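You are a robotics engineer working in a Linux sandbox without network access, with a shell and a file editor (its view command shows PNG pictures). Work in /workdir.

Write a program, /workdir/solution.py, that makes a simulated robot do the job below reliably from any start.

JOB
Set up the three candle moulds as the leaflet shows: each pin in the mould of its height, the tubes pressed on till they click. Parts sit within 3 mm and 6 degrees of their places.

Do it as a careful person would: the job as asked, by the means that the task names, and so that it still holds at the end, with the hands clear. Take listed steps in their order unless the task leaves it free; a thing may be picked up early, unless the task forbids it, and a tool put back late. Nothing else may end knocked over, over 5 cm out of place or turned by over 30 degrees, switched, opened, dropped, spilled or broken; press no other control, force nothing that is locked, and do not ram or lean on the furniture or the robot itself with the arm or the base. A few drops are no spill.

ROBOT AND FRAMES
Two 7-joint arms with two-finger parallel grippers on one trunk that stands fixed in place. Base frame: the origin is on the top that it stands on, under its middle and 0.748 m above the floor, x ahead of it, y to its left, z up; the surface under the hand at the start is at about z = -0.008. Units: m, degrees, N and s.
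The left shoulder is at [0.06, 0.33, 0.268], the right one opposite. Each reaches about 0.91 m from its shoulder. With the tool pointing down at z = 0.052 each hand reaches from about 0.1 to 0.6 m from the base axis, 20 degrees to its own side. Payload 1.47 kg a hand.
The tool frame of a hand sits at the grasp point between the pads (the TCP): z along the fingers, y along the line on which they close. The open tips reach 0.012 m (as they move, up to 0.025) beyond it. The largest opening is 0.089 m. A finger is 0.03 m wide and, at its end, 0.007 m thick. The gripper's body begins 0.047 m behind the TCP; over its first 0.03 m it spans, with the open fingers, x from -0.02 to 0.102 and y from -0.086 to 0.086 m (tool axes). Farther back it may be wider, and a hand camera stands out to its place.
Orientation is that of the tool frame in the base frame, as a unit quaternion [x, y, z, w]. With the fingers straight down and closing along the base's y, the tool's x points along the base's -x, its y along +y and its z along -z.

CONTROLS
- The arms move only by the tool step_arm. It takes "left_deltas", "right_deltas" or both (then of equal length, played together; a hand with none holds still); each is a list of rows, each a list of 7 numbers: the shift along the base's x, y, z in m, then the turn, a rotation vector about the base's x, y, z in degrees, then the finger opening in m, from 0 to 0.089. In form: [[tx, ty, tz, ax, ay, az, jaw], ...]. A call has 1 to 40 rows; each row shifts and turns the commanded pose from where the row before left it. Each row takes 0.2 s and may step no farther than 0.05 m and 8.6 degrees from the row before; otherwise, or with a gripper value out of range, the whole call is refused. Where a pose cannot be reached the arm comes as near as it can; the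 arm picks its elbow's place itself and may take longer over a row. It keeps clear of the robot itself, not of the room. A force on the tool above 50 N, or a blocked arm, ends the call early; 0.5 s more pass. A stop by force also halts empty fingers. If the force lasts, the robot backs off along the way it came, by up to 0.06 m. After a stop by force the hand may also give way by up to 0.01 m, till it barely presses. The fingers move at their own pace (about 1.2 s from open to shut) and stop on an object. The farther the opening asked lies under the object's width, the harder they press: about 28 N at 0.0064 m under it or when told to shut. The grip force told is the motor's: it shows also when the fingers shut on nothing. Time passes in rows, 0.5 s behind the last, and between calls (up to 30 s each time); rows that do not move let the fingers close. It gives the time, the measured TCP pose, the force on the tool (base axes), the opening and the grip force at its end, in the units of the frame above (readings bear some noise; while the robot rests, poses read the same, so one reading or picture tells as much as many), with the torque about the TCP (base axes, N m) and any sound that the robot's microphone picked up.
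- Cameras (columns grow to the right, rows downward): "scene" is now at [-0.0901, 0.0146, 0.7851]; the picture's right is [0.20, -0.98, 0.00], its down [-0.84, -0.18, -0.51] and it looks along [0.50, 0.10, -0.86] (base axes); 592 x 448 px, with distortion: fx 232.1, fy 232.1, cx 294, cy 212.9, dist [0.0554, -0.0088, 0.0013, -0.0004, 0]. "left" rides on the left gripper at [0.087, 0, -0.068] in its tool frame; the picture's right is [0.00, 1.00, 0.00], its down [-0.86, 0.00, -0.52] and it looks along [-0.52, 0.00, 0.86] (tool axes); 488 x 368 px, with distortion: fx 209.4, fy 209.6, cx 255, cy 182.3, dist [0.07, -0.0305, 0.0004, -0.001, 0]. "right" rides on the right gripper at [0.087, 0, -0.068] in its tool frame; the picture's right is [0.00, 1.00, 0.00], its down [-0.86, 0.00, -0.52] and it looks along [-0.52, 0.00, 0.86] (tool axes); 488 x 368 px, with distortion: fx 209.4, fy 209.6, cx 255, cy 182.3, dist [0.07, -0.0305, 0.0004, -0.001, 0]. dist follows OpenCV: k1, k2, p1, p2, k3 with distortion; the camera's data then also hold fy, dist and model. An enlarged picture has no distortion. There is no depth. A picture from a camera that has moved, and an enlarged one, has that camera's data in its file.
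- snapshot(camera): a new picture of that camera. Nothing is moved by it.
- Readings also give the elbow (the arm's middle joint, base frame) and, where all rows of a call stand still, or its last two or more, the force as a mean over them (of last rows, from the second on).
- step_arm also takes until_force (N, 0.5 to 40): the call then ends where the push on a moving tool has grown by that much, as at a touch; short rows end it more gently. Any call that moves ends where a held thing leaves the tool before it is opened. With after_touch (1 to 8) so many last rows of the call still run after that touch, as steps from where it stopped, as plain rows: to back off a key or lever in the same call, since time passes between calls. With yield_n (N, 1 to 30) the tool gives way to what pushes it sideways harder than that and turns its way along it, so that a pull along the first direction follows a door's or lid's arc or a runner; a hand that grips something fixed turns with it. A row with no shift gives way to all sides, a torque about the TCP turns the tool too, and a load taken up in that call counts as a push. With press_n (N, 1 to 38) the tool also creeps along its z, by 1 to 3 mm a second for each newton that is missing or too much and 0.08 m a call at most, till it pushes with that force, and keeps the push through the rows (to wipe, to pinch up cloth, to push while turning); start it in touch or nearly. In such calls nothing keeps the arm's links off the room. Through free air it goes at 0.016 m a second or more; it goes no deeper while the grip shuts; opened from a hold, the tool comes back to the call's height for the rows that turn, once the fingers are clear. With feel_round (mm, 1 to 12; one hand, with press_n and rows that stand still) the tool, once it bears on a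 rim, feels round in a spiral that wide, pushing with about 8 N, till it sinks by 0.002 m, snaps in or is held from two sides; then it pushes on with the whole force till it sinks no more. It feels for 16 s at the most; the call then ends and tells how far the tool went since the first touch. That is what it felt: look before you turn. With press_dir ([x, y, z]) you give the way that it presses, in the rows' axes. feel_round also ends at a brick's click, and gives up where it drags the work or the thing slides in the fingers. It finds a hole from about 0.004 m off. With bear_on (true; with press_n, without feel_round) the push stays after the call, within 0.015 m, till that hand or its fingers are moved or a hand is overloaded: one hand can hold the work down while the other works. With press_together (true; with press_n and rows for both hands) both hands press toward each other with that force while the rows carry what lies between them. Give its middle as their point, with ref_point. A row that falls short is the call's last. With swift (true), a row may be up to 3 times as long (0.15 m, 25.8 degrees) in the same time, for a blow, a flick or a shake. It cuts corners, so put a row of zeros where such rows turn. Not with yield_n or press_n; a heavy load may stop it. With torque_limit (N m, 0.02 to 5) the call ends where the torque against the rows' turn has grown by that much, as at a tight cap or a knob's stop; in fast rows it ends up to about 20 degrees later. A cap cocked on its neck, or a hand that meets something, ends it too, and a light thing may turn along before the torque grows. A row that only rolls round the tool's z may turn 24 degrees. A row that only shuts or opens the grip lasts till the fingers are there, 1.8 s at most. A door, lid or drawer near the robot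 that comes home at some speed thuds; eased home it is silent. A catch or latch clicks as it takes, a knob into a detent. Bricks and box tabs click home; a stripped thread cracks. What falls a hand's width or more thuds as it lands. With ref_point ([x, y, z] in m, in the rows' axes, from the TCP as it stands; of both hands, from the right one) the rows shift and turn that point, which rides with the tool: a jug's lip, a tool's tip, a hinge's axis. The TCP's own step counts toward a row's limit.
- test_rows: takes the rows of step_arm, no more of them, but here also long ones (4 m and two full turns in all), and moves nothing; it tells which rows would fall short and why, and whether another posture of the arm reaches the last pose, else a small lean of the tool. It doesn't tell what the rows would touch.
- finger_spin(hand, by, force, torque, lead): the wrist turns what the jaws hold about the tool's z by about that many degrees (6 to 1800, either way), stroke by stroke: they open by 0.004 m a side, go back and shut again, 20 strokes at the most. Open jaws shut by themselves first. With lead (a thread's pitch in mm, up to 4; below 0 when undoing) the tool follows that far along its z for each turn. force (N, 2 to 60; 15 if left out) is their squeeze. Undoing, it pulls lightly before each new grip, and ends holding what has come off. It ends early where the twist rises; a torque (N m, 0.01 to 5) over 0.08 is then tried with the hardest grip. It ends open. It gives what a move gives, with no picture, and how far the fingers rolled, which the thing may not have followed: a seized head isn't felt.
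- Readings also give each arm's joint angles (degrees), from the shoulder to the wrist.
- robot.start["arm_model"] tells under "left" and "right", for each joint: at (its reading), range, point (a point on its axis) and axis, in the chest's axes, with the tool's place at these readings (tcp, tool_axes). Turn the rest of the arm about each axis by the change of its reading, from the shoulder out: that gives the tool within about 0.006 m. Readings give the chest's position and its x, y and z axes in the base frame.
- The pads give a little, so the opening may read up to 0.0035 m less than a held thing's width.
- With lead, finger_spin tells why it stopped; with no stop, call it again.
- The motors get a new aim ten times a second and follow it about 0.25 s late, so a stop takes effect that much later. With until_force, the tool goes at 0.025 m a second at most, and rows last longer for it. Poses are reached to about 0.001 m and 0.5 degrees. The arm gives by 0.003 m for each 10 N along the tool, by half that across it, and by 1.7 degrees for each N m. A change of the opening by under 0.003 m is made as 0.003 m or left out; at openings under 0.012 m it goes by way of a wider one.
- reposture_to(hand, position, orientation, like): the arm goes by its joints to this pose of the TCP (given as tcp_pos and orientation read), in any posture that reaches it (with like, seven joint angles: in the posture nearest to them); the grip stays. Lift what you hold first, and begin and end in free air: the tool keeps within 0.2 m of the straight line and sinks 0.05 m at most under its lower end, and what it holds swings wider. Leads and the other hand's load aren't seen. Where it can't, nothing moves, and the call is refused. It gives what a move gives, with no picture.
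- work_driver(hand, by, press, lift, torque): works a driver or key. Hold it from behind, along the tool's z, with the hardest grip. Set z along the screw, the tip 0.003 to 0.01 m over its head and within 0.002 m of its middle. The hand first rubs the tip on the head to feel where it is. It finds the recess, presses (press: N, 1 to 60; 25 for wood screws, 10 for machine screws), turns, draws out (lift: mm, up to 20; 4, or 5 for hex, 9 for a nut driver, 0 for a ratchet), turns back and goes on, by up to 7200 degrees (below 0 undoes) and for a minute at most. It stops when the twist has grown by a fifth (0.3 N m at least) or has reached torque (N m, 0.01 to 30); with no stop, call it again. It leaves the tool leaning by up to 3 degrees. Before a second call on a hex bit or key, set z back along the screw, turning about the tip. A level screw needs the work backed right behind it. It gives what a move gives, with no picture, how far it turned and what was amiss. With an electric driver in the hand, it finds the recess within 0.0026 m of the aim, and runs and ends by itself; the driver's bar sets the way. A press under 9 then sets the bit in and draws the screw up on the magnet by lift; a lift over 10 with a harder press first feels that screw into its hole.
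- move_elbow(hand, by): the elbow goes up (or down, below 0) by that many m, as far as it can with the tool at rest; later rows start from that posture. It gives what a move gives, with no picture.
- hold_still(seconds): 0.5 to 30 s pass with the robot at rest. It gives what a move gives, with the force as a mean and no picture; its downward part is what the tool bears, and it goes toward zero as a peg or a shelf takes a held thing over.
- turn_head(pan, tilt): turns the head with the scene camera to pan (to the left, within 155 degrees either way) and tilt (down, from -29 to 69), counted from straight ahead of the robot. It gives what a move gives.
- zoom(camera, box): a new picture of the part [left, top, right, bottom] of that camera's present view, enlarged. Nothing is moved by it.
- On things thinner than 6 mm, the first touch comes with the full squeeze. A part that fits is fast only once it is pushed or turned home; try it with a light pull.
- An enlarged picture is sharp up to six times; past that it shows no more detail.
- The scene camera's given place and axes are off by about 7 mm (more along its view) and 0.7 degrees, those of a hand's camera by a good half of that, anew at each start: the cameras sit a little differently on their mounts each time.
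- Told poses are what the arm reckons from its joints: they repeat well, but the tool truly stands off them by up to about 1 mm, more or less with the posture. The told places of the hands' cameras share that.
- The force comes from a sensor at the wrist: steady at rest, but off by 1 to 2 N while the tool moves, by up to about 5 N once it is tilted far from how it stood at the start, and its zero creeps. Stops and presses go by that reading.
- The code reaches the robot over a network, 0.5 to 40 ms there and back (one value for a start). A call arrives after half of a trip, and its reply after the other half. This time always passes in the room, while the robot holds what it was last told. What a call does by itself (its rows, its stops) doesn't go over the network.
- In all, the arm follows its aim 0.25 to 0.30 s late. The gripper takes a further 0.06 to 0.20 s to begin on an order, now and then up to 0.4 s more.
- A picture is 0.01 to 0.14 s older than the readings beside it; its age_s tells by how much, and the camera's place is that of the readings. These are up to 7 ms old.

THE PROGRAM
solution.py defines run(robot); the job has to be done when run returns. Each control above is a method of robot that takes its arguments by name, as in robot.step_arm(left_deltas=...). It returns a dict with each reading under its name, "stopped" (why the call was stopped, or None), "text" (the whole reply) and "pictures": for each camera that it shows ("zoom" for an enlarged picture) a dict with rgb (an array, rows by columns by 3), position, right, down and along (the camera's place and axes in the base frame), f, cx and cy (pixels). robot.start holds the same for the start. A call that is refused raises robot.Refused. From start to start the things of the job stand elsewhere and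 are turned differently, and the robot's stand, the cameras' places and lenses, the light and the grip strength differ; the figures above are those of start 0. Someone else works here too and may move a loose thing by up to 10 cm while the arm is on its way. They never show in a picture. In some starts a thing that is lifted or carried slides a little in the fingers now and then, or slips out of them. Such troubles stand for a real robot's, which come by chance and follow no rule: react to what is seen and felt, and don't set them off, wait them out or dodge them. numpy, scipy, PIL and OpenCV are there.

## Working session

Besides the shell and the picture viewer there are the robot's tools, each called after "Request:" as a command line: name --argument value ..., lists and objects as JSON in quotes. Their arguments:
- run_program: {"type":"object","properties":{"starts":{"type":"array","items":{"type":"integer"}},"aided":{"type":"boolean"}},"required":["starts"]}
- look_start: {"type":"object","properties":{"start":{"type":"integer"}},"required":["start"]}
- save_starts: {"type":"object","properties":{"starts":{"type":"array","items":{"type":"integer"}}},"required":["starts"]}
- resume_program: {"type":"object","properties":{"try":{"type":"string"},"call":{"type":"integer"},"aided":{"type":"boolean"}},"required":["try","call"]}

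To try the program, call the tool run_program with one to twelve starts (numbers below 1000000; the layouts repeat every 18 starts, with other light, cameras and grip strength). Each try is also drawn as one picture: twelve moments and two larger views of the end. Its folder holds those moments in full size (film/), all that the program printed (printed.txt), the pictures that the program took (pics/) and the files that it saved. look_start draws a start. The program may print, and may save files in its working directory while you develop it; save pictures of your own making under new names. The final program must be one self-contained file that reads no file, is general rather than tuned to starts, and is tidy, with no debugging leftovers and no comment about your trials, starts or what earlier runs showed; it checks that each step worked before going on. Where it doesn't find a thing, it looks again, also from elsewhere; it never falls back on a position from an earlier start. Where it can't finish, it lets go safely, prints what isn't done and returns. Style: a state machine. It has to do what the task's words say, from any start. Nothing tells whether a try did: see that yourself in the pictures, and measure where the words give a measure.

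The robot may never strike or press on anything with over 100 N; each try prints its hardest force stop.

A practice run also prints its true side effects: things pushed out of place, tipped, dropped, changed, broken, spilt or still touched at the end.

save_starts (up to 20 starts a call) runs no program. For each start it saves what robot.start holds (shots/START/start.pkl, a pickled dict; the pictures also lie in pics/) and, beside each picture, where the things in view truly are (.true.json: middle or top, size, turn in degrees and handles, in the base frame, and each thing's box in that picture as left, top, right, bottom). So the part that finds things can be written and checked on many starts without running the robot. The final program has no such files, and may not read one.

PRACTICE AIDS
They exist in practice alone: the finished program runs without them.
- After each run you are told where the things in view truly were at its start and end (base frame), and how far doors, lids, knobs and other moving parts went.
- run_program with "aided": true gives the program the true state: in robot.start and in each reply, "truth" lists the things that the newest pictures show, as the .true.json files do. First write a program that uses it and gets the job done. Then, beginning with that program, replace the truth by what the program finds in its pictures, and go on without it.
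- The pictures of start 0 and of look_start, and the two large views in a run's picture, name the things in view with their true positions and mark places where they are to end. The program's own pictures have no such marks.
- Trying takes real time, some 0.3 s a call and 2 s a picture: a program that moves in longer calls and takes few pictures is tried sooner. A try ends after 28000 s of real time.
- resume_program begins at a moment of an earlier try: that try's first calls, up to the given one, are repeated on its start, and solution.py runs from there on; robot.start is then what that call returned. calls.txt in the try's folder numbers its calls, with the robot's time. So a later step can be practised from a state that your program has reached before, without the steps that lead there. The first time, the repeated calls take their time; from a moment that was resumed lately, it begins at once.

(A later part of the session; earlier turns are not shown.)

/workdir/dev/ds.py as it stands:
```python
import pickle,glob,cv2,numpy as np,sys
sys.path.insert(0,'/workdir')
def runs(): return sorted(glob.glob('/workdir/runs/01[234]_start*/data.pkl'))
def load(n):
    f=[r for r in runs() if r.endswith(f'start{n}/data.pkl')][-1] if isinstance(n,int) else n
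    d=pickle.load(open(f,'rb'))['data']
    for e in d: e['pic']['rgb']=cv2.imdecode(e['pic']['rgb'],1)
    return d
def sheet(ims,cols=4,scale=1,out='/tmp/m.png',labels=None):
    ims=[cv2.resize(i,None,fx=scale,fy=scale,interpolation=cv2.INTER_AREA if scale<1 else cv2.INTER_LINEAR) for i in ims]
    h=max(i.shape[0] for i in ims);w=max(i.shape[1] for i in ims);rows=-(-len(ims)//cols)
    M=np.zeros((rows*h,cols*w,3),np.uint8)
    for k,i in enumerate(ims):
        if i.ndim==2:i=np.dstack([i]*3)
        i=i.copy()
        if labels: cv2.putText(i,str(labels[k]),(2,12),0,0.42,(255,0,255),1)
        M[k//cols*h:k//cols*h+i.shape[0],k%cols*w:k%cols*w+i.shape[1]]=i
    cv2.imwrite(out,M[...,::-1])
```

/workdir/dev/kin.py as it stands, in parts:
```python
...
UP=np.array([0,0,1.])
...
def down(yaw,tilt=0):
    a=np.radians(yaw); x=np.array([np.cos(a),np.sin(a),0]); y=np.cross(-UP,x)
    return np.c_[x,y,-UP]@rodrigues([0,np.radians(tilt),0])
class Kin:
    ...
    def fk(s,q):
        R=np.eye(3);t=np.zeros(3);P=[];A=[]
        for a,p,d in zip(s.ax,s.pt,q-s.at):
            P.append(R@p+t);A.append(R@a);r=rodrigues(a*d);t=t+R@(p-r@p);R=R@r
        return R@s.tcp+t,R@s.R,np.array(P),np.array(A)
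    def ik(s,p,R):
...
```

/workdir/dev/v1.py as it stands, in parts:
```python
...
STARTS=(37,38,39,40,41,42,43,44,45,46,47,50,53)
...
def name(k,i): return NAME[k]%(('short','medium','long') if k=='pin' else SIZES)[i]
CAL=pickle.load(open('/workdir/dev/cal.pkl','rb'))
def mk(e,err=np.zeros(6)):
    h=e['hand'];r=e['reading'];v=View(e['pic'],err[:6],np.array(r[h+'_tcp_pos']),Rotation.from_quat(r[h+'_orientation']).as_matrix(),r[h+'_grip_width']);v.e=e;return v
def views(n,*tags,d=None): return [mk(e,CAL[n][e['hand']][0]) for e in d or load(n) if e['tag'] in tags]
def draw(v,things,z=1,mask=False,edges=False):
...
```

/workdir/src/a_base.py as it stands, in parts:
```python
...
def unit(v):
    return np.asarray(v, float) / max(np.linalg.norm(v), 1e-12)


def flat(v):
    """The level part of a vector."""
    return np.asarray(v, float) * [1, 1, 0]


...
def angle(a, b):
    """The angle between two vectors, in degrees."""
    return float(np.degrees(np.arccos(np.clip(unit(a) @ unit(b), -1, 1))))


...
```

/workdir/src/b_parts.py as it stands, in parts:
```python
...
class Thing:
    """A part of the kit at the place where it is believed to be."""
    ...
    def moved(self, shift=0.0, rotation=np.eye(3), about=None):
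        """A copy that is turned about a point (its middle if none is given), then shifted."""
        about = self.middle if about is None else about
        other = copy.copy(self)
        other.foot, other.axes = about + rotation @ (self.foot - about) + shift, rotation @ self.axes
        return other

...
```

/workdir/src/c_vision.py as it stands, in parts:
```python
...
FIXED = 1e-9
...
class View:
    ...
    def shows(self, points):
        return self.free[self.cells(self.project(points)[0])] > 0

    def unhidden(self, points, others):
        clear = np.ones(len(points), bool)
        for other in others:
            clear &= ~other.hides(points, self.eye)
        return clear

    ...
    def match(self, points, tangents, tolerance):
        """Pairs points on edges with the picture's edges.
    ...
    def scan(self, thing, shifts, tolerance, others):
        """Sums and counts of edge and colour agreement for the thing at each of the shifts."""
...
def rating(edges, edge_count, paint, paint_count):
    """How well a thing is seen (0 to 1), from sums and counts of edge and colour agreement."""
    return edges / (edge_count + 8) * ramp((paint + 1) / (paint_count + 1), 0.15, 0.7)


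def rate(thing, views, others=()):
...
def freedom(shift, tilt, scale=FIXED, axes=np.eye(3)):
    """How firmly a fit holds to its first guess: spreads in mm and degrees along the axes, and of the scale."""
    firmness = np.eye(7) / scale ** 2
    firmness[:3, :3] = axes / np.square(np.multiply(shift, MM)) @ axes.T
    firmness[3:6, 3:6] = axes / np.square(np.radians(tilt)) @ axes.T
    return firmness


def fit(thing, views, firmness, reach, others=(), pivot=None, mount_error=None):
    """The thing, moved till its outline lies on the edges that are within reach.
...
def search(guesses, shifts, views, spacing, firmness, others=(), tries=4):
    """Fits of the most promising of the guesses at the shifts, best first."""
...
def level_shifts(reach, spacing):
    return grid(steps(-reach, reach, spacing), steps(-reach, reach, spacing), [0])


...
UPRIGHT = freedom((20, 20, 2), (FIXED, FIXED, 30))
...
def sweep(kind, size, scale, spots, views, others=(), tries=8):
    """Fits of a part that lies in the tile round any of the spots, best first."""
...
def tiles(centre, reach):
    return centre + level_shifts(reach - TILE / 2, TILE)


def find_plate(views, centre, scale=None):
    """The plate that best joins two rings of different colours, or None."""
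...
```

View /tmp/m.png

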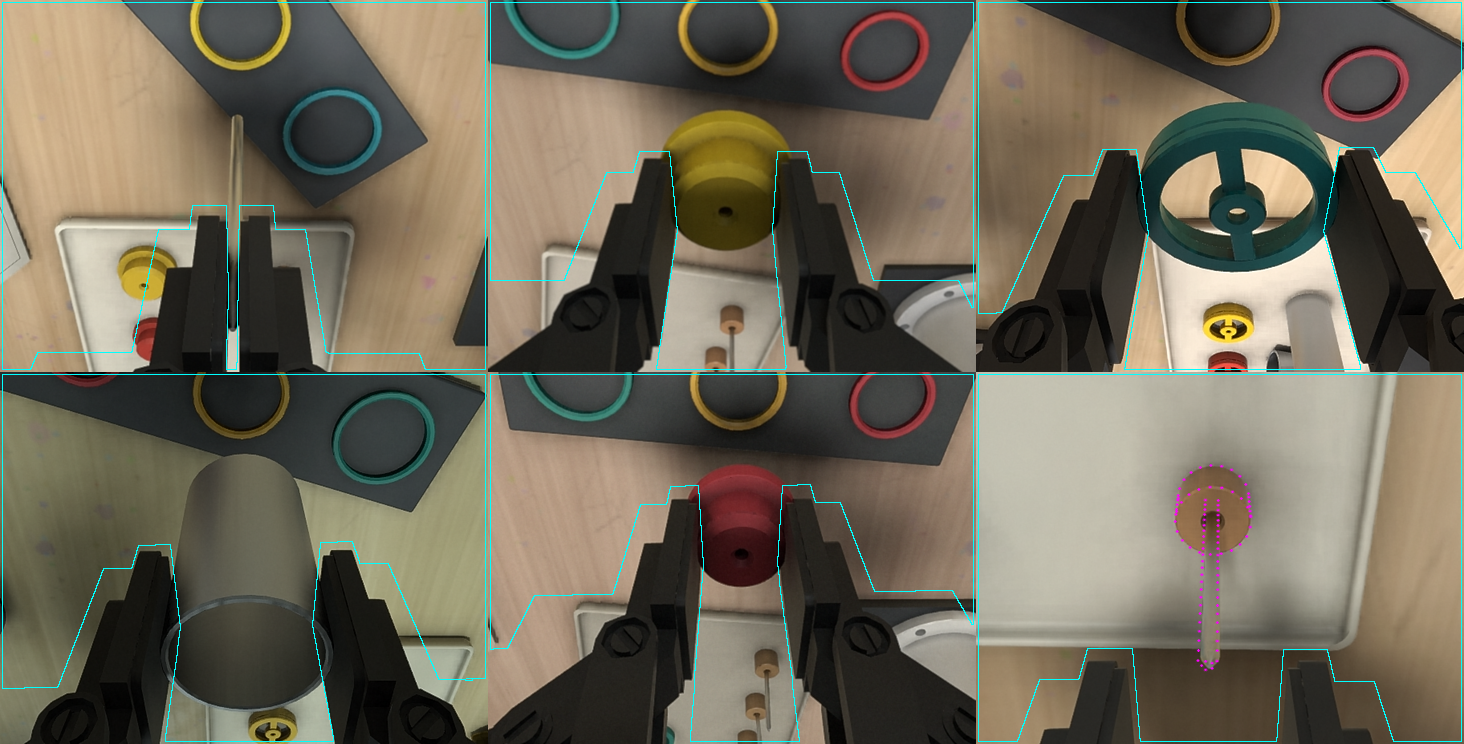

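```bash
cd /workdir && cat > dev/t_survey.py <<'E'
import os;os.environ['OMP_NUM_THREADS']=os.environ['OPENBLAS_NUM_THREADS']='1'
exec(open('/workdir/dev/v1.py').read());cv2.setNumThreads(1)
def one(n):
    d=load(n);T={}
    for e in d:
        if e['tag'].startswith('survey'): T.update(e['truth'])
    t0=time.time();vs=[mk(e) for e in d if e['tag']=='survey mid']
    p=find_plate(vs[:1],np.array([.3,.09,.005]));out=f"{n} plate {p.score:.2f} {(p.foot-T['mould plate']['centre'])[:2]/MM} {time.time()-t0:.0f}s"
    err={};P={}
    for h in('left','right'):
        err[h]=np.zeros(6);vs=[mk(e) for e in d if e['tag']=='calib' and e['hand']==h]
        p=P[h]=fit(p,vs,freedom((20,20,20),(FIXED,FIXED,5),.05),15*MM,mount_error=err[h])
        out+=f" | {p.score:.2f} {min(rate(p,[v]) for v in vs):.2f} {(p.foot-CAL[n][h][1])/MM} {p.scale/CAL[n][h][3]:.3f} {(err[h][:3]-CAL[n][h][0][:3])/MM}"
    for h,c,ks in(('left',[.33,.39],('plug','stand')),('right',[.35,-.23],('cap','tube'))):
        vs=[mk(e,err[h]) for e in d if e['tag']=='survey '+h];p=P[h]
        for k in ks:
            out+='\n   '+k;t0=time.time()
            for i in range(1 if k=='stand' else 3):
                f=sweep(k,i,p.scale,tiles(np.array([*c,p.foot[2]-.008]),.2),vs)
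                if k=='stand':
                    out+=str([(round(x.score,2),round(min(np.linalg.norm(flat(x.foot-T[name('pin',j)]['centre'])) for j in range(3) if name('pin',j) in T)/MM)) for x in f]);continue
                e=[np.linalg.norm(x.middle-T[name(k,i)]['centre'])/MM for x in f]
                out+=f"  [{f[0].score:.2f} e{e[0]:.1f} tilt{angle(f[0].axis,UP):.0f}/{T[name(k,i)]['tilt']} rival {max([x.score for x,q in zip(f,e) if q>15]+[0]):.2f}]"+('!!!' if e[0]>3 else '')
            out+=f' {time.time()-t0:.0f}s'
    return out
if __name__=='__main__':
    from multiprocessing import Pool
    for o in Pool(2).imap(one,[int(a) for a in sys.argv[1:]] or STARTS): print(o,flush=True)
E
time python3 dev/t_survey.py 41 46 50 45
```

```text
41 plate 0.80 [3.55 1.94] 0s | 0.81 0.76 [-0.02  0.01 -0.04] 0.999 [ 0.04 -0.21 -0.5 ] | 0.83 0.79 [-0.01  0.    0.16] 0.999 [ 0.05 -0.04 -0.57]
   plug  [0.56 e0.5 tilt1/0 rival 0.00]  [0.60 e0.6 tilt0/0 rival 0.00]  [0.61 e0.3 tilt1/0 rival 0.14] 6s
   stand[(0.48, 1), (0.48, 3), (0.39, 0), (0.06, 65), (0.06, 59), (0.05, 208), (0.04, 94), (0.02, 174)] 0s
   cap  [0.61 e1.3 tilt1/0 rival 0.00]  [0.58 e1.4 tilt1/0 rival 0.00]  [0.65 e0.8 tilt1/0 rival 0.00] 9s
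   tube  [0.57 e0.9 tilt91/90 rival 0.32]  [0.48 e1.3 tilt0/0 rival 0.29]  [0.58 e1.1 tilt91/90 rival 0.21] 5s
46 plate 0.77 [ 2.68 -4.68] 0s | 0.83 0.79 [-0.05  0.05  7.1 ] 0.992 [-0.38  3.79 -4.61] | 0.78 0.73 [-0.   -0.    0.18] 1.001 [-0.07  0.01 -0.14]
   plug  [0.43 e4.7 tilt1/0 rival 0.00]!!!  [0.46 e5.4 tilt1/0 rival 0.15]!!!  [0.43 e6.1 tilt1/0 rival 0.20]!!! 5s
   stand[(0.46, 1), (0.39, 4), (0.37, 2), (0.04, 169), (0.02, 308), (0.01, 348), (0.01, 308), (0.0, 192)] 0s
   cap  [0.53 e0.7 tilt3/0 rival 0.00]  [0.63 e1.1 tilt2/0 rival 0.00]  [0.60 e1.5 tilt2/0 rival 0.00] 9s
   tube  [0.42 e1.0 tilt90/90 rival 0.29]  [0.53 e2.7 tilt2/0 rival 0.29]  [0.59 e0.3 tilt89/90 rival 0.16] 6s
50 plate 0.80 [ 3.68 -6.74] 0s | 0.80 0.78 [ 0.02  0.05 -9.14] 1.000 [ 0.64 -5.36  7.38] | 0.81 0.77 [-0.02 -0.02  0.24] 0.998 [ 0.02 -0.12 -0.48]
   plug  [0.64 e15.3 tilt173/0 rival 0.64]!!!  [0.57 e13.0 tilt173/0 rival 0.00]!!!  [0.56 e13.7 tilt175/0 rival 0.00]!!! 6s
   stand[(0.42, 1), (0.42, 3), (0.42, 3), (0.4, 2), (0.06, 336), (0.03, 97), (0.03, 59), (0.02, 150)] 0s
   cap  [0.48 e1.1 tilt3/0 rival 0.00]  [0.64 e0.7 tilt1/0 rival 0.00]  [0.64 e1.0 tilt1/0 rival 0.00] 9s
   tube  [0.47 e1.1 tilt89/90 rival 0.20]  [0.46 e1.4 tilt1/0 rival 0.31]  [0.52 e1.0 tilt91/90 rival 0.19] 6s
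45 plate 0.78 [2.56 3.46] 0s | 0.78 0.73 [ 0.06  0.03 -0.41] 0.985 [-0.88  0.37  1.05] | 0.79 0.74 [-0.02 -0.01  0.19] 1.004 [ 0.06 -0.11 -0.6 ]
   plug  [0.44 e2.3 tilt3/0 rival 0.00]  [0.43 e2.2 tilt2/0 rival 0.00]  [0.43 e2.8 tilt2/0 rival 0.00] 6s
   stand[(0.38, 3), (0.33, 1), (0.32, 1), (0.04, 149), (0.03, 55), (0.02, 58), (0.02, 86), (0.01, 228)] 0s
   cap  [0.52 e0.9 tilt4/0 rival 0.00]  [0.59 e1.0 tilt2/0 rival 0.00]  [0.61 e1.4 tilt2/0 rival 0.00] 9s
   tube  [0.43 e1.4 tilt90/90 rival 0.23]  [0.53 e1.8 tilt1/0 rival 0.39]  [0.65 e0.9 tilt89/90 rival 0.23] 6s
real	0m44.253s
user	1m24.831s
sys	0m0.277s
```

```bash
cd /workdir && cat >> src/c_vision.py <<'E'


def end_contrast(pin, views, others, top=True):
    """How plainly the pin's sides show just short of one end and not beyond it (-1 to 1)."""
    shares = []
    for start in (-13, 2):
        beyond = (start + np.arange(11)) * MM
        axis_points = pin.top + np.outer(beyond, pin.axis) if top else pin.foot - np.outer(beyond, pin.axis)
        met, weight = 0.0, 2.0
        for view in views:
            sideways = np.cross(unit(view.eye - axis_points[5]), pin.axis)
            points = np.vstack([axis_points + side * pin.radius * unit(sideways) for side in (1, -1)])
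            points = points[view.shows(points) & view.unhidden(points, others)]
            met += sideways @ sideways * view.match(points, pin.axis, 0.7 * MM)[0].sum()
            weight += sideways @ sideways * len(points)
        shares.append(met / weight)
    return shares[0] - shares[1]


def standing_pins(foot, scale, views, others):
    """The three lengths of pin, fitted to one that stands on this foot and scored by how its top end shows."""
    upright = Thing("pin", 0, foot, np.eye(3), scale)
    guesses = [upright.moved(0, cv2.Rodrigues(np.radians(lean))[0], foot) for lean in level_shifts(4, 2)]
    firmness = freedom((1, 1, FIXED), (2, 2, FIXED))
    best = max(guesses, key=lambda guess: rating(*sum(view.scan(guess, np.zeros((1, 3)), 2 * MM, others) for view in views)))
    pins = []
    for size in range(3):
        best = fit(Thing("pin", size, best.foot, best.axes, scale), views, firmness, (2 - size / 2) * MM, others, foot)
        best.score = end_contrast(best, views, others)
        pins.append(best)
    return pins
E
cat > /tmp/b.py <<'E'
exec(open('dev/v1.py').read())
for n in STARTS:
    d=load(n);s=CAL[n]['left'][2];z=CAL[n]['left'][1][2]-.006*s;vs=views(n,'survey left',d=d);T=vs[2].e['truth']|vs[0].e['truth']|vs[1].e['truth'];o=[[],[],[]]
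    for i in range(3):
        nm=name('pin',i)
        if nm not in T: continue
        for k,v in enumerate((vs,views(n,'high '+nm,d=d),views(n,'pre '+nm,d=d))):
            if not v: continue
            st=search([Thing('stand',0,[*T[nm]['centre'][:2],z],np.eye(3),s)],level_shifts(.008,.002),v,.002,UPRIGHT)[0]
            sc=np.array([p.score for p in standing_pins(st.foot,s,v,[st])]);o[k].append(f"{sc[i]:.2f}/{np.delete(sc,i).max():.2f}"+('!!' if sc.argmax()!=i else ''))
    print(n,*[' '.join(x)+' |' for x in o])
E
time python3 /tmp/b.py
```

```text
37 0.48/0.00 0.45/0.08 0.58/0.14 | 0.67/0.00 0.56/0.18 0.21/0.31!! | 0.79/0.15 0.38/0.27 0.55/0.20 |
38 0.28/0.00 0.63/0.00 0.63/0.10 | 0.51/0.00 0.00/0.71!! 0.59/0.05 | 0.28/0.41!! |
39 0.47/0.00 0.51/0.00 0.64/0.13 | 0.61/-0.00 0.00/0.65!! -0.07/0.67!! | 0.20/0.34!! 0.52/0.21 |
40 0.30/0.00 0.41/0.00 0.51/0.09 | 0.44/0.00 0.01/0.35!! 0.09/0.33!! | 0.76/0.14 0.55/0.05 0.52/-0.08 |
41 0.46/0.00 0.47/0.00 0.47/0.06 | 0.68/0.00 0.14/0.26!! -0.10/0.39!! | 0.71/0.31 0.30/0.38!! 0.50/0.05 |
42 0.40/0.01 0.62/0.00 0.71/-0.09 | 0.55/0.00 0.00/0.65!! -0.05/0.39!! | 0.48/0.18 0.14/0.45!! |
43 0.37/0.00 0.43/0.27 0.76/-0.15 | 0.54/0.00 0.22/0.35!! 0.62/0.12 | 0.80/0.41 0.48/0.27 0.33/0.10 |
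44 0.43/0.00 0.47/0.00 0.77/0.07 | 0.61/0.00 0.28/0.07 0.39/0.19 | 0.35/0.16 0.38/-0.02 |
45 0.31/-0.00 0.29/0.21 0.41/0.12 | 0.55/0.00 0.39/0.25 0.00/0.60!! | 0.66/0.17 0.19/0.24!! 0.24/0.32!! |
46 0.36/0.00 0.35/0.03 0.80/-0.03 | 0.41/0.00 0.63/-0.00 -0.01/0.41!! | 0.68/0.01 |
47 0.36/0.00 0.41/0.05 0.53/0.02 | 0.33/0.19 -0.01/0.70!! -0.14/0.59!! | 0.59/0.17 0.14/0.25!! 0.50/0.10 |
50 0.42/0.00 0.65/0.00 0.45/0.24 | 0.44/0.01 0.01/0.36!! 0.37/0.32 | 0.51/0.28 |
53 0.23/0.00 0.50/0.00 0.71/0.11 | 0.55/0.00 -0.02/0.36!! 0.00/0.62!! | 0.47/0.19 |
real	0m10.986s
user	0m10.197s
sys	0m0.397s
```

```bash
cd /workdir && cat > /tmp/b.py <<'E'
exec(open('dev/v1.py').read())
ims=[];lab=[]
for n,tag in ((38,'pre medium'),(42,'pre long'),(45,'pre medium'),(45,'pre long'),(47,'pre medium'),(45,'held long'),(47,'held medium'),(40,'held short'),(43,'held long'),(37,'held medium')):
    v=views(n,tag+' wick pin')[0]
    ims+=[v.rgb[60:,180:310],draw(v,[],edges=True)[60:,180:310]];lab+=[n,'']
sheet(ims,10,labels=lab)
E
time python3 /tmp/b.py
```

```text
real	0m2.452s
user	0m2.372s
sys	0m0.146s
```

View /tmp/m.png

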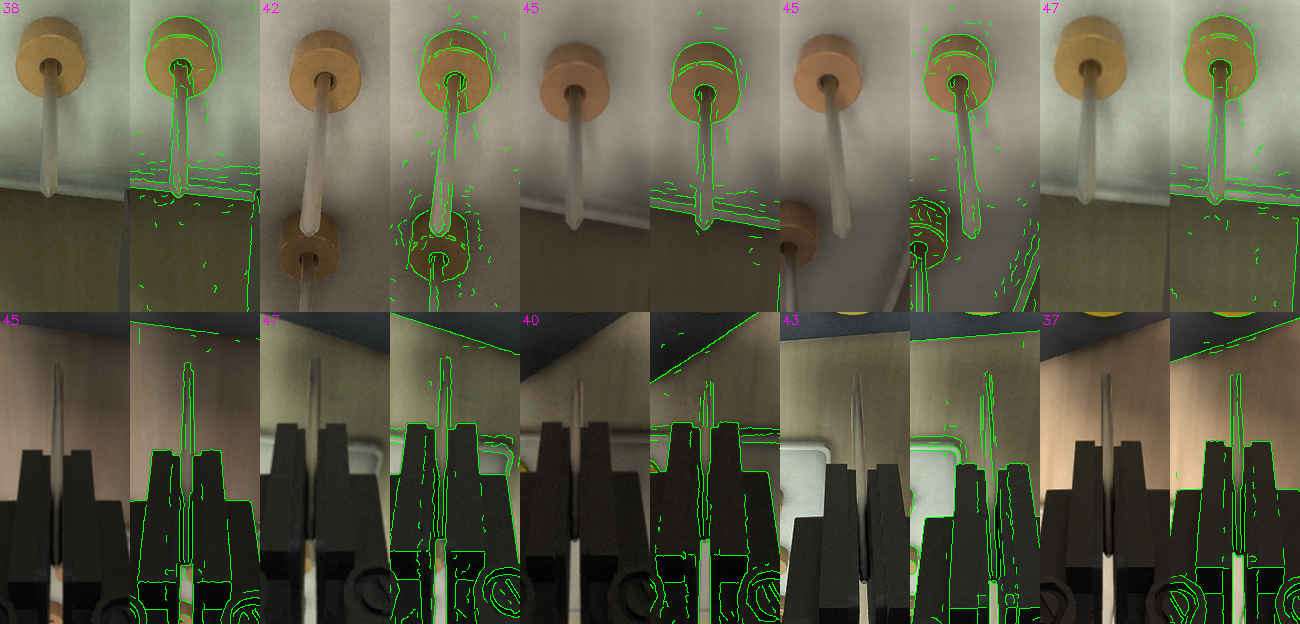

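```bash
cd /workdir
cat > /tmp/b.py <<'E'
exec(open('dev/v1.py').read())
for n,nm in((41,'large'),(42,'large'),(45,'large'),(38,'large'),(43,'large'),(37,'small')):
    d=pickle.load(open([r for r in runs() if f'start{n}/' in r][-1],'rb'))['data'];nm+=' mould tube'
    S=[(e['reading']['time_s'],np.array(e['truth'][nm]['centre'])) for e in d if nm in e['truth']];c0=S[0][1];ax=unit(max((c-c0 for t,c in S),key=np.linalg.norm))
    print(n,' '.join(f'{t:.0f}:{(c-c0)@ax/MM:.0f}' for t,c in S))
import kin
K=kin.Kin(pickle.load(open('shots/1/start.pkl','rb')),'left')
for a,b in(((.4,.45,.1),(.2,.0,.1)),((.25,.35,.15),(.42,-.05,.15)),((.25,.5,.15),(.35,.2,.15)),((.25,.33,.12),(.4,-.2,.12))):
    q0,q1=K.ik(np.array(a),kin.down(-90)),K.ik(np.array(b),kin.down(-90));P=np.array([K.fk(q)[0] for q in np.linspace(q0,q1,11)]);print(P[5]*1000,(np.add(a,b))*500)
E
time python3 /tmp/b.py
```

```text
41 6:0 9:0 12:0 14:0 16:0 20:0 22:0 25:0 28:0 34:0 36:0 38:0 39:0 41:0 44:0 55:0 57:0 59:0 61:0 63:0 65:0 71:0 72:0 76:0 81:0 91:0 92:0 97:0 100:0 112:0 114:0 118:0 123:0 136:0 137:0 141:0 146:0 156:0 158:0 161:0 162:0 167:0 168:0 172:0 176:0 188:0 192:0 193:0 197:14 201:26 211:26 213:26 215:26 219:26 223:26
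42 10:0 12:0 16:0 18:0 21:0 25:0 27:0 29:0 33:0 38:0 40:0 42:0 44:0 46:0 48:0 59:0 61:0 63:0 65:0 67:0 69:0 75:0 76:0 80:0 85:0 97:0 98:0 102:0 106:0 117:0 119:0 123:0 128:0 141:0 143:0 144:0 148:0 153:0 164:0 165:0 168:0 173:0 183:0 185:0 186:0 190:0 194:17 203:17 206:17 207:17 211:17 215:17
45 10:0 12:0 16:0 18:0 22:0 25:0 27:0 30:0 33:0 39:0 41:0 43:0 44:0 46:0 49:0 60:0 62:0 64:0 66:0 68:0 70:0 76:0 77:0 81:0 86:0 99:0 100:0 105:0 109:0 123:0 124:0 128:0 133:0 146:0 148:0 151:0 155:0 166:0 167:0 171:0 176:0 188:0 189:0 194:0 198:0 209:0 213:0 214:0 218:0 222:12 231:12 234:12 235:12 240:12 243:12
38 10:0 13:0 16:0 19:0 22:0 26:0 28:0 30:0 34:0 39:0 42:0 44:0 45:0 47:0 49:0 61:0 63:0 65:0 66:0 69:0 71:0 77:0 78:0 82:0 87:0 100:0 101:0 105:0 109:0 121:0 123:0 126:0 132:0 145:0 147:0 148:0 152:0 156:0 167:0 170:0 172:0 173:0 177:0 182:10 194:10 196:10 198:10 202:10 206:10
43 10:0 13:0 16:0 18:0 20:0 24:0 27:0 30:0 34:0 39:0 41:0 43:0 45:0 48:0 59:0 61:0 63:0 64:0 66:0 69:0 74:0 76:0 80:0 85:0 97:0 99:0 103:0 107:0 121:0 122:0 127:0 132:0 145:0 146:0 150:0 154:0 164:0 165:0 169:0 173:0 184:0 185:0 189:0 194:0 205:0 208:0 209:0 213:9 218:9 229:9 232:9 233:9 237:9 242:9
37 10:0 13:0 16:0 18:0 22:0 26:0 28:0 30:0 34:0 39:0 41:0 44:0 45:0 47:0 49:0 60:0 63:0 65:0 66:0 68:0 71:0 76:0 78:0 82:0 86:0 99:0 100:0 105:0 109:0 122:0 123:0 128:0 133:0 146:0 148:0 152:0 156:0 166:0 168:0 171:0 176:0 189:0 190:0 194:0 198:0 211:0 214:0 216:0 219:3 223:3 233:3 234:3 238:3 242:3 253:3 255:3 259:3 263:3
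[388.97 185.02 100.  ] [300. 225. 100.]
[384.24 210.24 210.67] [335. 150. 150.]
[342.28 373.9  152.51] [300. 350. 150.]Traceback (most recent call last):
  File "/tmp/b.py", line 9, in <module>
    q0,q1=K.ik(np.array(a),kin.down(-90)),K.ik(np.array(b),kin.down(-90));P=np.array([K.fk(q)[0] for q in np.linspace(q0,q1,11)]);print(P[5]*1000,(np.add(a,b))*500)
                                                                                                          ~~~~~~~~~~~^^^^^^^^^^
    delta = np.subtract(stop, start, dtype=type(dt))
TypeError: unsupported operand type(s) for -: 'float' and 'NoneType'

real	0m0.831s
user	0m0.634s
sys	0m0.111s
```

```bash
cd /workdir && ls && ls src dev && cat src/a_base.py
```

```text
dev
mont.py
pics
runs
shots
solution.py
src
start0
dev:
cal.pkl
cmp.py
ds.py
e1.py
e2.py
e3.py
e4.py
e5.py
e6.py
e7.py
kin.py
rect.py
t_survey.py
v0.py
v1.py
xlib.py

src:
a_base.py
b_parts.py
c_vision.py
"""Sets up three candle moulds on their plate: plugs, pins, tubes, caps.

The parts are found by matching their outlines to the edges in the hand
cameras' pictures. A state machine takes one part after the other from where
it lies to its place, and looks again before and after every contact.
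"""
import copy
import functools
import itertools

import cv2
import numpy as np
from scipy.spatial import cKDTree
from scipy.spatial.transform import Rotation

MM = 0.001
UP = np.array([0.0, 0.0, 1.0])


# ---------------------------------------------------------------- geometry

def unit(v):
    return np.asarray(v, float) / max(np.linalg.norm(v), 1e-12)


def flat(v):
    """The level part of a vector."""
    return np.asarray(v, float) * [1, 1, 0]


def turn(axis, degrees):
    """The matrix of a turn about an axis."""
    return cv2.Rodrigues(unit(axis) * np.radians(degrees))[0]


def rotation_vector(matrix):
    return Rotation.from_matrix(matrix).as_rotvec()


def angle(a, b):
    """The angle between two vectors, in degrees."""
    return float(np.degrees(np.arccos(np.clip(unit(a) @ unit(b), -1, 1))))


def swing(a, b):
    """The shortest turn that takes direction a to direction b."""
    return turn(np.cross(a, b), angle(a, b))


def heading(v):
    return float(np.degrees(np.arctan2(v[1], v[0])))


def wrap(degrees, period=360.0):
    return (degrees + period / 2) % period - period / 2


def attitude(yaw, lean=0.0):
    """Axes whose z leans from upright towards the heading yaw."""
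    return turn(UP, yaw) @ turn([0, 1, 0], lean)


def pointing_down(yaw, tilt=0.0):
    """Tool axes with the camera's side towards yaw; a tilt raises that side."""
    return turn(UP, yaw) @ turn([1, 0, 0], 180) @ turn([0, 1, 0], tilt)


def grid(*axes):
    """All combinations of the values given for each coordinate, one a row."""
    return np.stack(np.meshgrid(*axes, indexing="ij"), -1).reshape(-1, len(axes)).astype(float)


def steps(low, high, step):
    """Even steps from low to high, none longer than step."""
    return np.linspace(low, high, int(np.ceil(abs(high - low) / step - 1e-9)) + 1)
```

```bash
cd /workdir && cat src/b_parts.py
```

```text
# ------------------------------------------------------------------- parts

KINDS = ("plug", "pin", "tube", "cap")
SIZES = ("small", "medium", "large")
RED, YELLOW, TEAL, GREY, BROWN = range(5)

# Proportions of the kit in mm; its scale is measured on the plate.
TUBE_RADIUS = (17.0, 20.0, 23.0)
TUBE_LENGTH = (50.0, 65.0, 80.0)
RING_PITCH = 92.0
PLATE_HALF = (140.0, 45.0)
PLATE_THICKNESS = 10.0


def circle(radius, height, count):
    a = np.linspace(0, 2 * np.pi, count, endpoint=False)
    return np.c_[radius * np.cos(a), radius * np.sin(a), np.full(count, height)]


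def straight_edges(bars):
    """Points and tangents along straight edges, each given by its two ends."""
    points, tangents = np.zeros((0, 3)), np.zeros((0, 3))
    for start, end in np.array(bars, float):
        along = np.linspace(start, end, int(np.linalg.norm(end - start) ** 0.6) + 2)[1:-1]
        points = np.vstack([points, along])
        tangents = np.vstack([tangents, np.tile(unit(end - start), (len(along), 1))])
    return points, tangents


class Shape:
    """A turned part, with its foot at the origin and z as its axis. Measures are given in mm.

    solids: (inner radius, outer radius, bottom, top) of the rings that it is made of.
    rims: (radius, height) of its round edges.
    bars: the ends of its straight edges.
    """

    def __init__(self, colour, solids, rims, bars=()):
        self.solids = np.array(solids, float) * MM
        self.radius, self.height = self.solids[:, 1].max(), self.solids[:, 3].max()
        rounds = np.vstack([circle(radius, z, int(1.6 * radius) + 4) for radius, z in rims])
        points, tangents = straight_edges(bars)
        self.points = np.vstack([rounds, points]) * MM
        self.tangents = np.vstack([np.cross(UP, rounds) / np.hypot(*rounds.T[:2])[:, None], tangents])
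        self.walls = np.array([(outer, z) for _, outer, bottom, top in solids if top - bottom > 3.5
                               for z in steps(bottom + 1.5, top - 1.5, 3.5)]) * MM
        self.paint = np.vstack([circle((inner + outer) / 2, z, 6) for inner, outer, bottom, top in solids
                                for z in steps(bottom + 1, top - 1, 20)[1:]]) * MM
        self.colours = np.full(len(self.paint), colour)
        self.hull = np.vstack([circle(outer, z, int(outer) + 3) for _, outer, bottom, top in solids
                               for z in steps(bottom, top, 7)]) * MM

    def outline(self, eye):
        """Points and tangents of the edges that show from the eye."""
        radius, z = np.tile(self.walls, (2, 1)).T
        spread = np.arccos(np.clip(radius / (np.hypot(eye[0], eye[1]) + 1e-9), 0, 1))
        a = np.arctan2(eye[1], eye[0]) + spread * np.repeat([1, -1], len(self.walls))
        sides = np.c_[radius * np.cos(a), radius * np.sin(a), z][spread > 0.3]
        points = np.vstack([self.points, sides])
        tangents = np.vstack([self.tangents, np.tile(UP, (len(sides), 1))])
        shown = ~self.hides(points, eye, -0.3 * MM)
        return points[shown], tangents[shown]

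    def hides(self, points, eye, margin):
        """Which points the part, grown by the margin, hides from the eye."""
        inner, outer, bottom, top = (self.solids + np.array([-1, 1, -1, 1]) * margin).T[:, :, None]
        ray = eye - points + 1e-9
        ends = np.array([bottom - points[:, 2], top - points[:, 2]]) / ray[:, 2]
        enter, leave = np.clip(np.sort(ends, axis=0), 0, 1)
        a, b = (ray[:, :2] ** 2).sum(1), (ray[:, :2] * points[:, :2]).sum(1)
        along = np.array([np.clip(-b / a, enter, leave), enter, leave])
        radii = np.sqrt(np.abs(a * along ** 2 + 2 * b * along + (points[:, :2] ** 2).sum(1)))
        return ((leave > enter) & (radii[0] < outer) & (radii.max(0) > inner)).any(0)


class PlateShape:
    """The plate with its three rings: origin in the middle of its top, x towards the large ring."""

    def __init__(self):
        corners = np.array([(1, 1, 0), (1, -1, 0), (-1, -1, 0), (-1, 1, 0)]) * [*PLATE_HALF, 0]
        points, tangents = straight_edges([(corners[i - 1], corners[i]) for i in range(4)])
        self.border = points * MM, tangents
        self.seats = np.outer([-1, 0, 1], [RING_PITCH * MM, 0, 0])
        self.rings = [shape_of("ring", size) for size in range(3)]
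        self.paint = np.vstack([ring.paint + seat for ring, seat in zip(self.rings, self.seats)])
        self.colours = np.concatenate([ring.colours for ring in self.rings])
        self.hull = grid(*(steps(-half, half, 6) for half in PLATE_HALF), [0]) * MM
        self.radius, self.height = PLATE_HALF[0] * MM, 0.0

    def outline(self, eye):
        edges = [self.border]
        for ring, seat in zip(self.rings, self.seats):
            points, tangents = ring.outline(eye - seat)
            edges.append((points + seat, tangents))
        return [np.vstack(rows) for rows in zip(*edges)]


@functools.lru_cache(maxsize=None)
def shape_of(kind, size):
    r, length = TUBE_RADIUS[size], TUBE_LENGTH[size]
    if kind == "plug":
        return Shape(size, [(0, r + 2.9, 0, 7), (0, r - 2.3, 7, 18.4), (0, r - 5, 18.4, 21.4)],
                     [(r + 2.9, 1), (r + 2.9, 6.8), (r - 2.3, 8), (r - 2.3, 18.3), (r - 5, 21.4), (3.7, 21.4)])
    if kind == "pin":
        return Shape(GREY, [(0, 2, 0, length + 16)], [(1.2, 0), (1.2, length + 16)])
    if kind == "tube":
        return Shape(GREY, [(r - 2, r, 0, length)], [(r, 0.5), (r - 2, 0), (r, length - 0.5), (r - 2, length)])
    if kind == "cap":
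        return Shape(size, [(r + 0.7, r + 3.7, 0, 8), (r - 2.3, r + 3.7, 8, 12), (2.4, 7.4, 8, 14)],
                     [(r + 3.7, 0.2), (r + 0.7, 0), (r + 3.7, 11.7), (r - 2.3, 12), (r - 2.3, 8),
                      (7.4, 13.8), (7.4, 8), (2.4, 14)],
                     [((x * 7, y, 12), (x * (r - 2), y, 12)) for x in (-1, 1) for y in (-3, 3)])
    if kind == "stand":
        return Shape(BROWN, [(0, 11, 0, 16)], [(11, 0), (11, 16)])
    if kind == "ring":
        return Shape(size, [(r + 3.5, r + 8, 0, 4.3), (r + 5.5, r + 8, 4.3, 6)],
                     [(r + 8, 0.4), (r + 8, 5.6), (r + 3.5, 4.3), (r + 3.5, 0)])
    return PlateShape()


class Thing:
    """A part of the kit at the place where it is believed to be."""

    def __init__(self, kind, size, foot, axes, scale):
        self.kind, self.size, self.scale = kind, size, scale
        self.foot, self.axes = np.array(foot, float), axes
        self.shape = shape_of(kind, size)
        self.score = 0.0

    def __str__(self):
        return f"{SIZES[self.size]} {self.kind}"

    @property
    def key(self):
        return self.kind, self.size

    @property
    def axis(self):
        return self.axes[:, 2]

    @property
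    def radius(self):
        return self.shape.radius * self.scale

    @property
    def height(self):
        return self.shape.height * self.scale

    @property
    def middle(self):
        return self.foot + self.axis * self.height / 2

    @property
    def top(self):
        return self.foot + self.axis * self.height

    @property
    def hull(self):
        return self.to_world(self.shape.hull)

    def to_world(self, points):
        return self.foot + self.scale * np.asarray(points) @ self.axes.T

    def to_own(self, points):
        return (points - self.foot) @ self.axes / self.scale

    def moved(self, shift=0.0, rotation=np.eye(3), about=None):
        """A copy that is turned about a point (its middle if none is given), then shifted."""
        about = self.middle if about is None else about
        other = copy.copy(self)
        other.foot, other.axes = about + rotation @ (self.foot - about) + shift, rotation @ self.axes
        return other

    def outline(self, eye):
        points, tangents = self.shape.outline(self.to_own(eye))
        return self.to_world(points), tangents @ self.axes.T

    def hides(self, points, eye):
        return self.shape.hides(self.to_own(points), self.to_own(eye), 0.3 * MM)
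```

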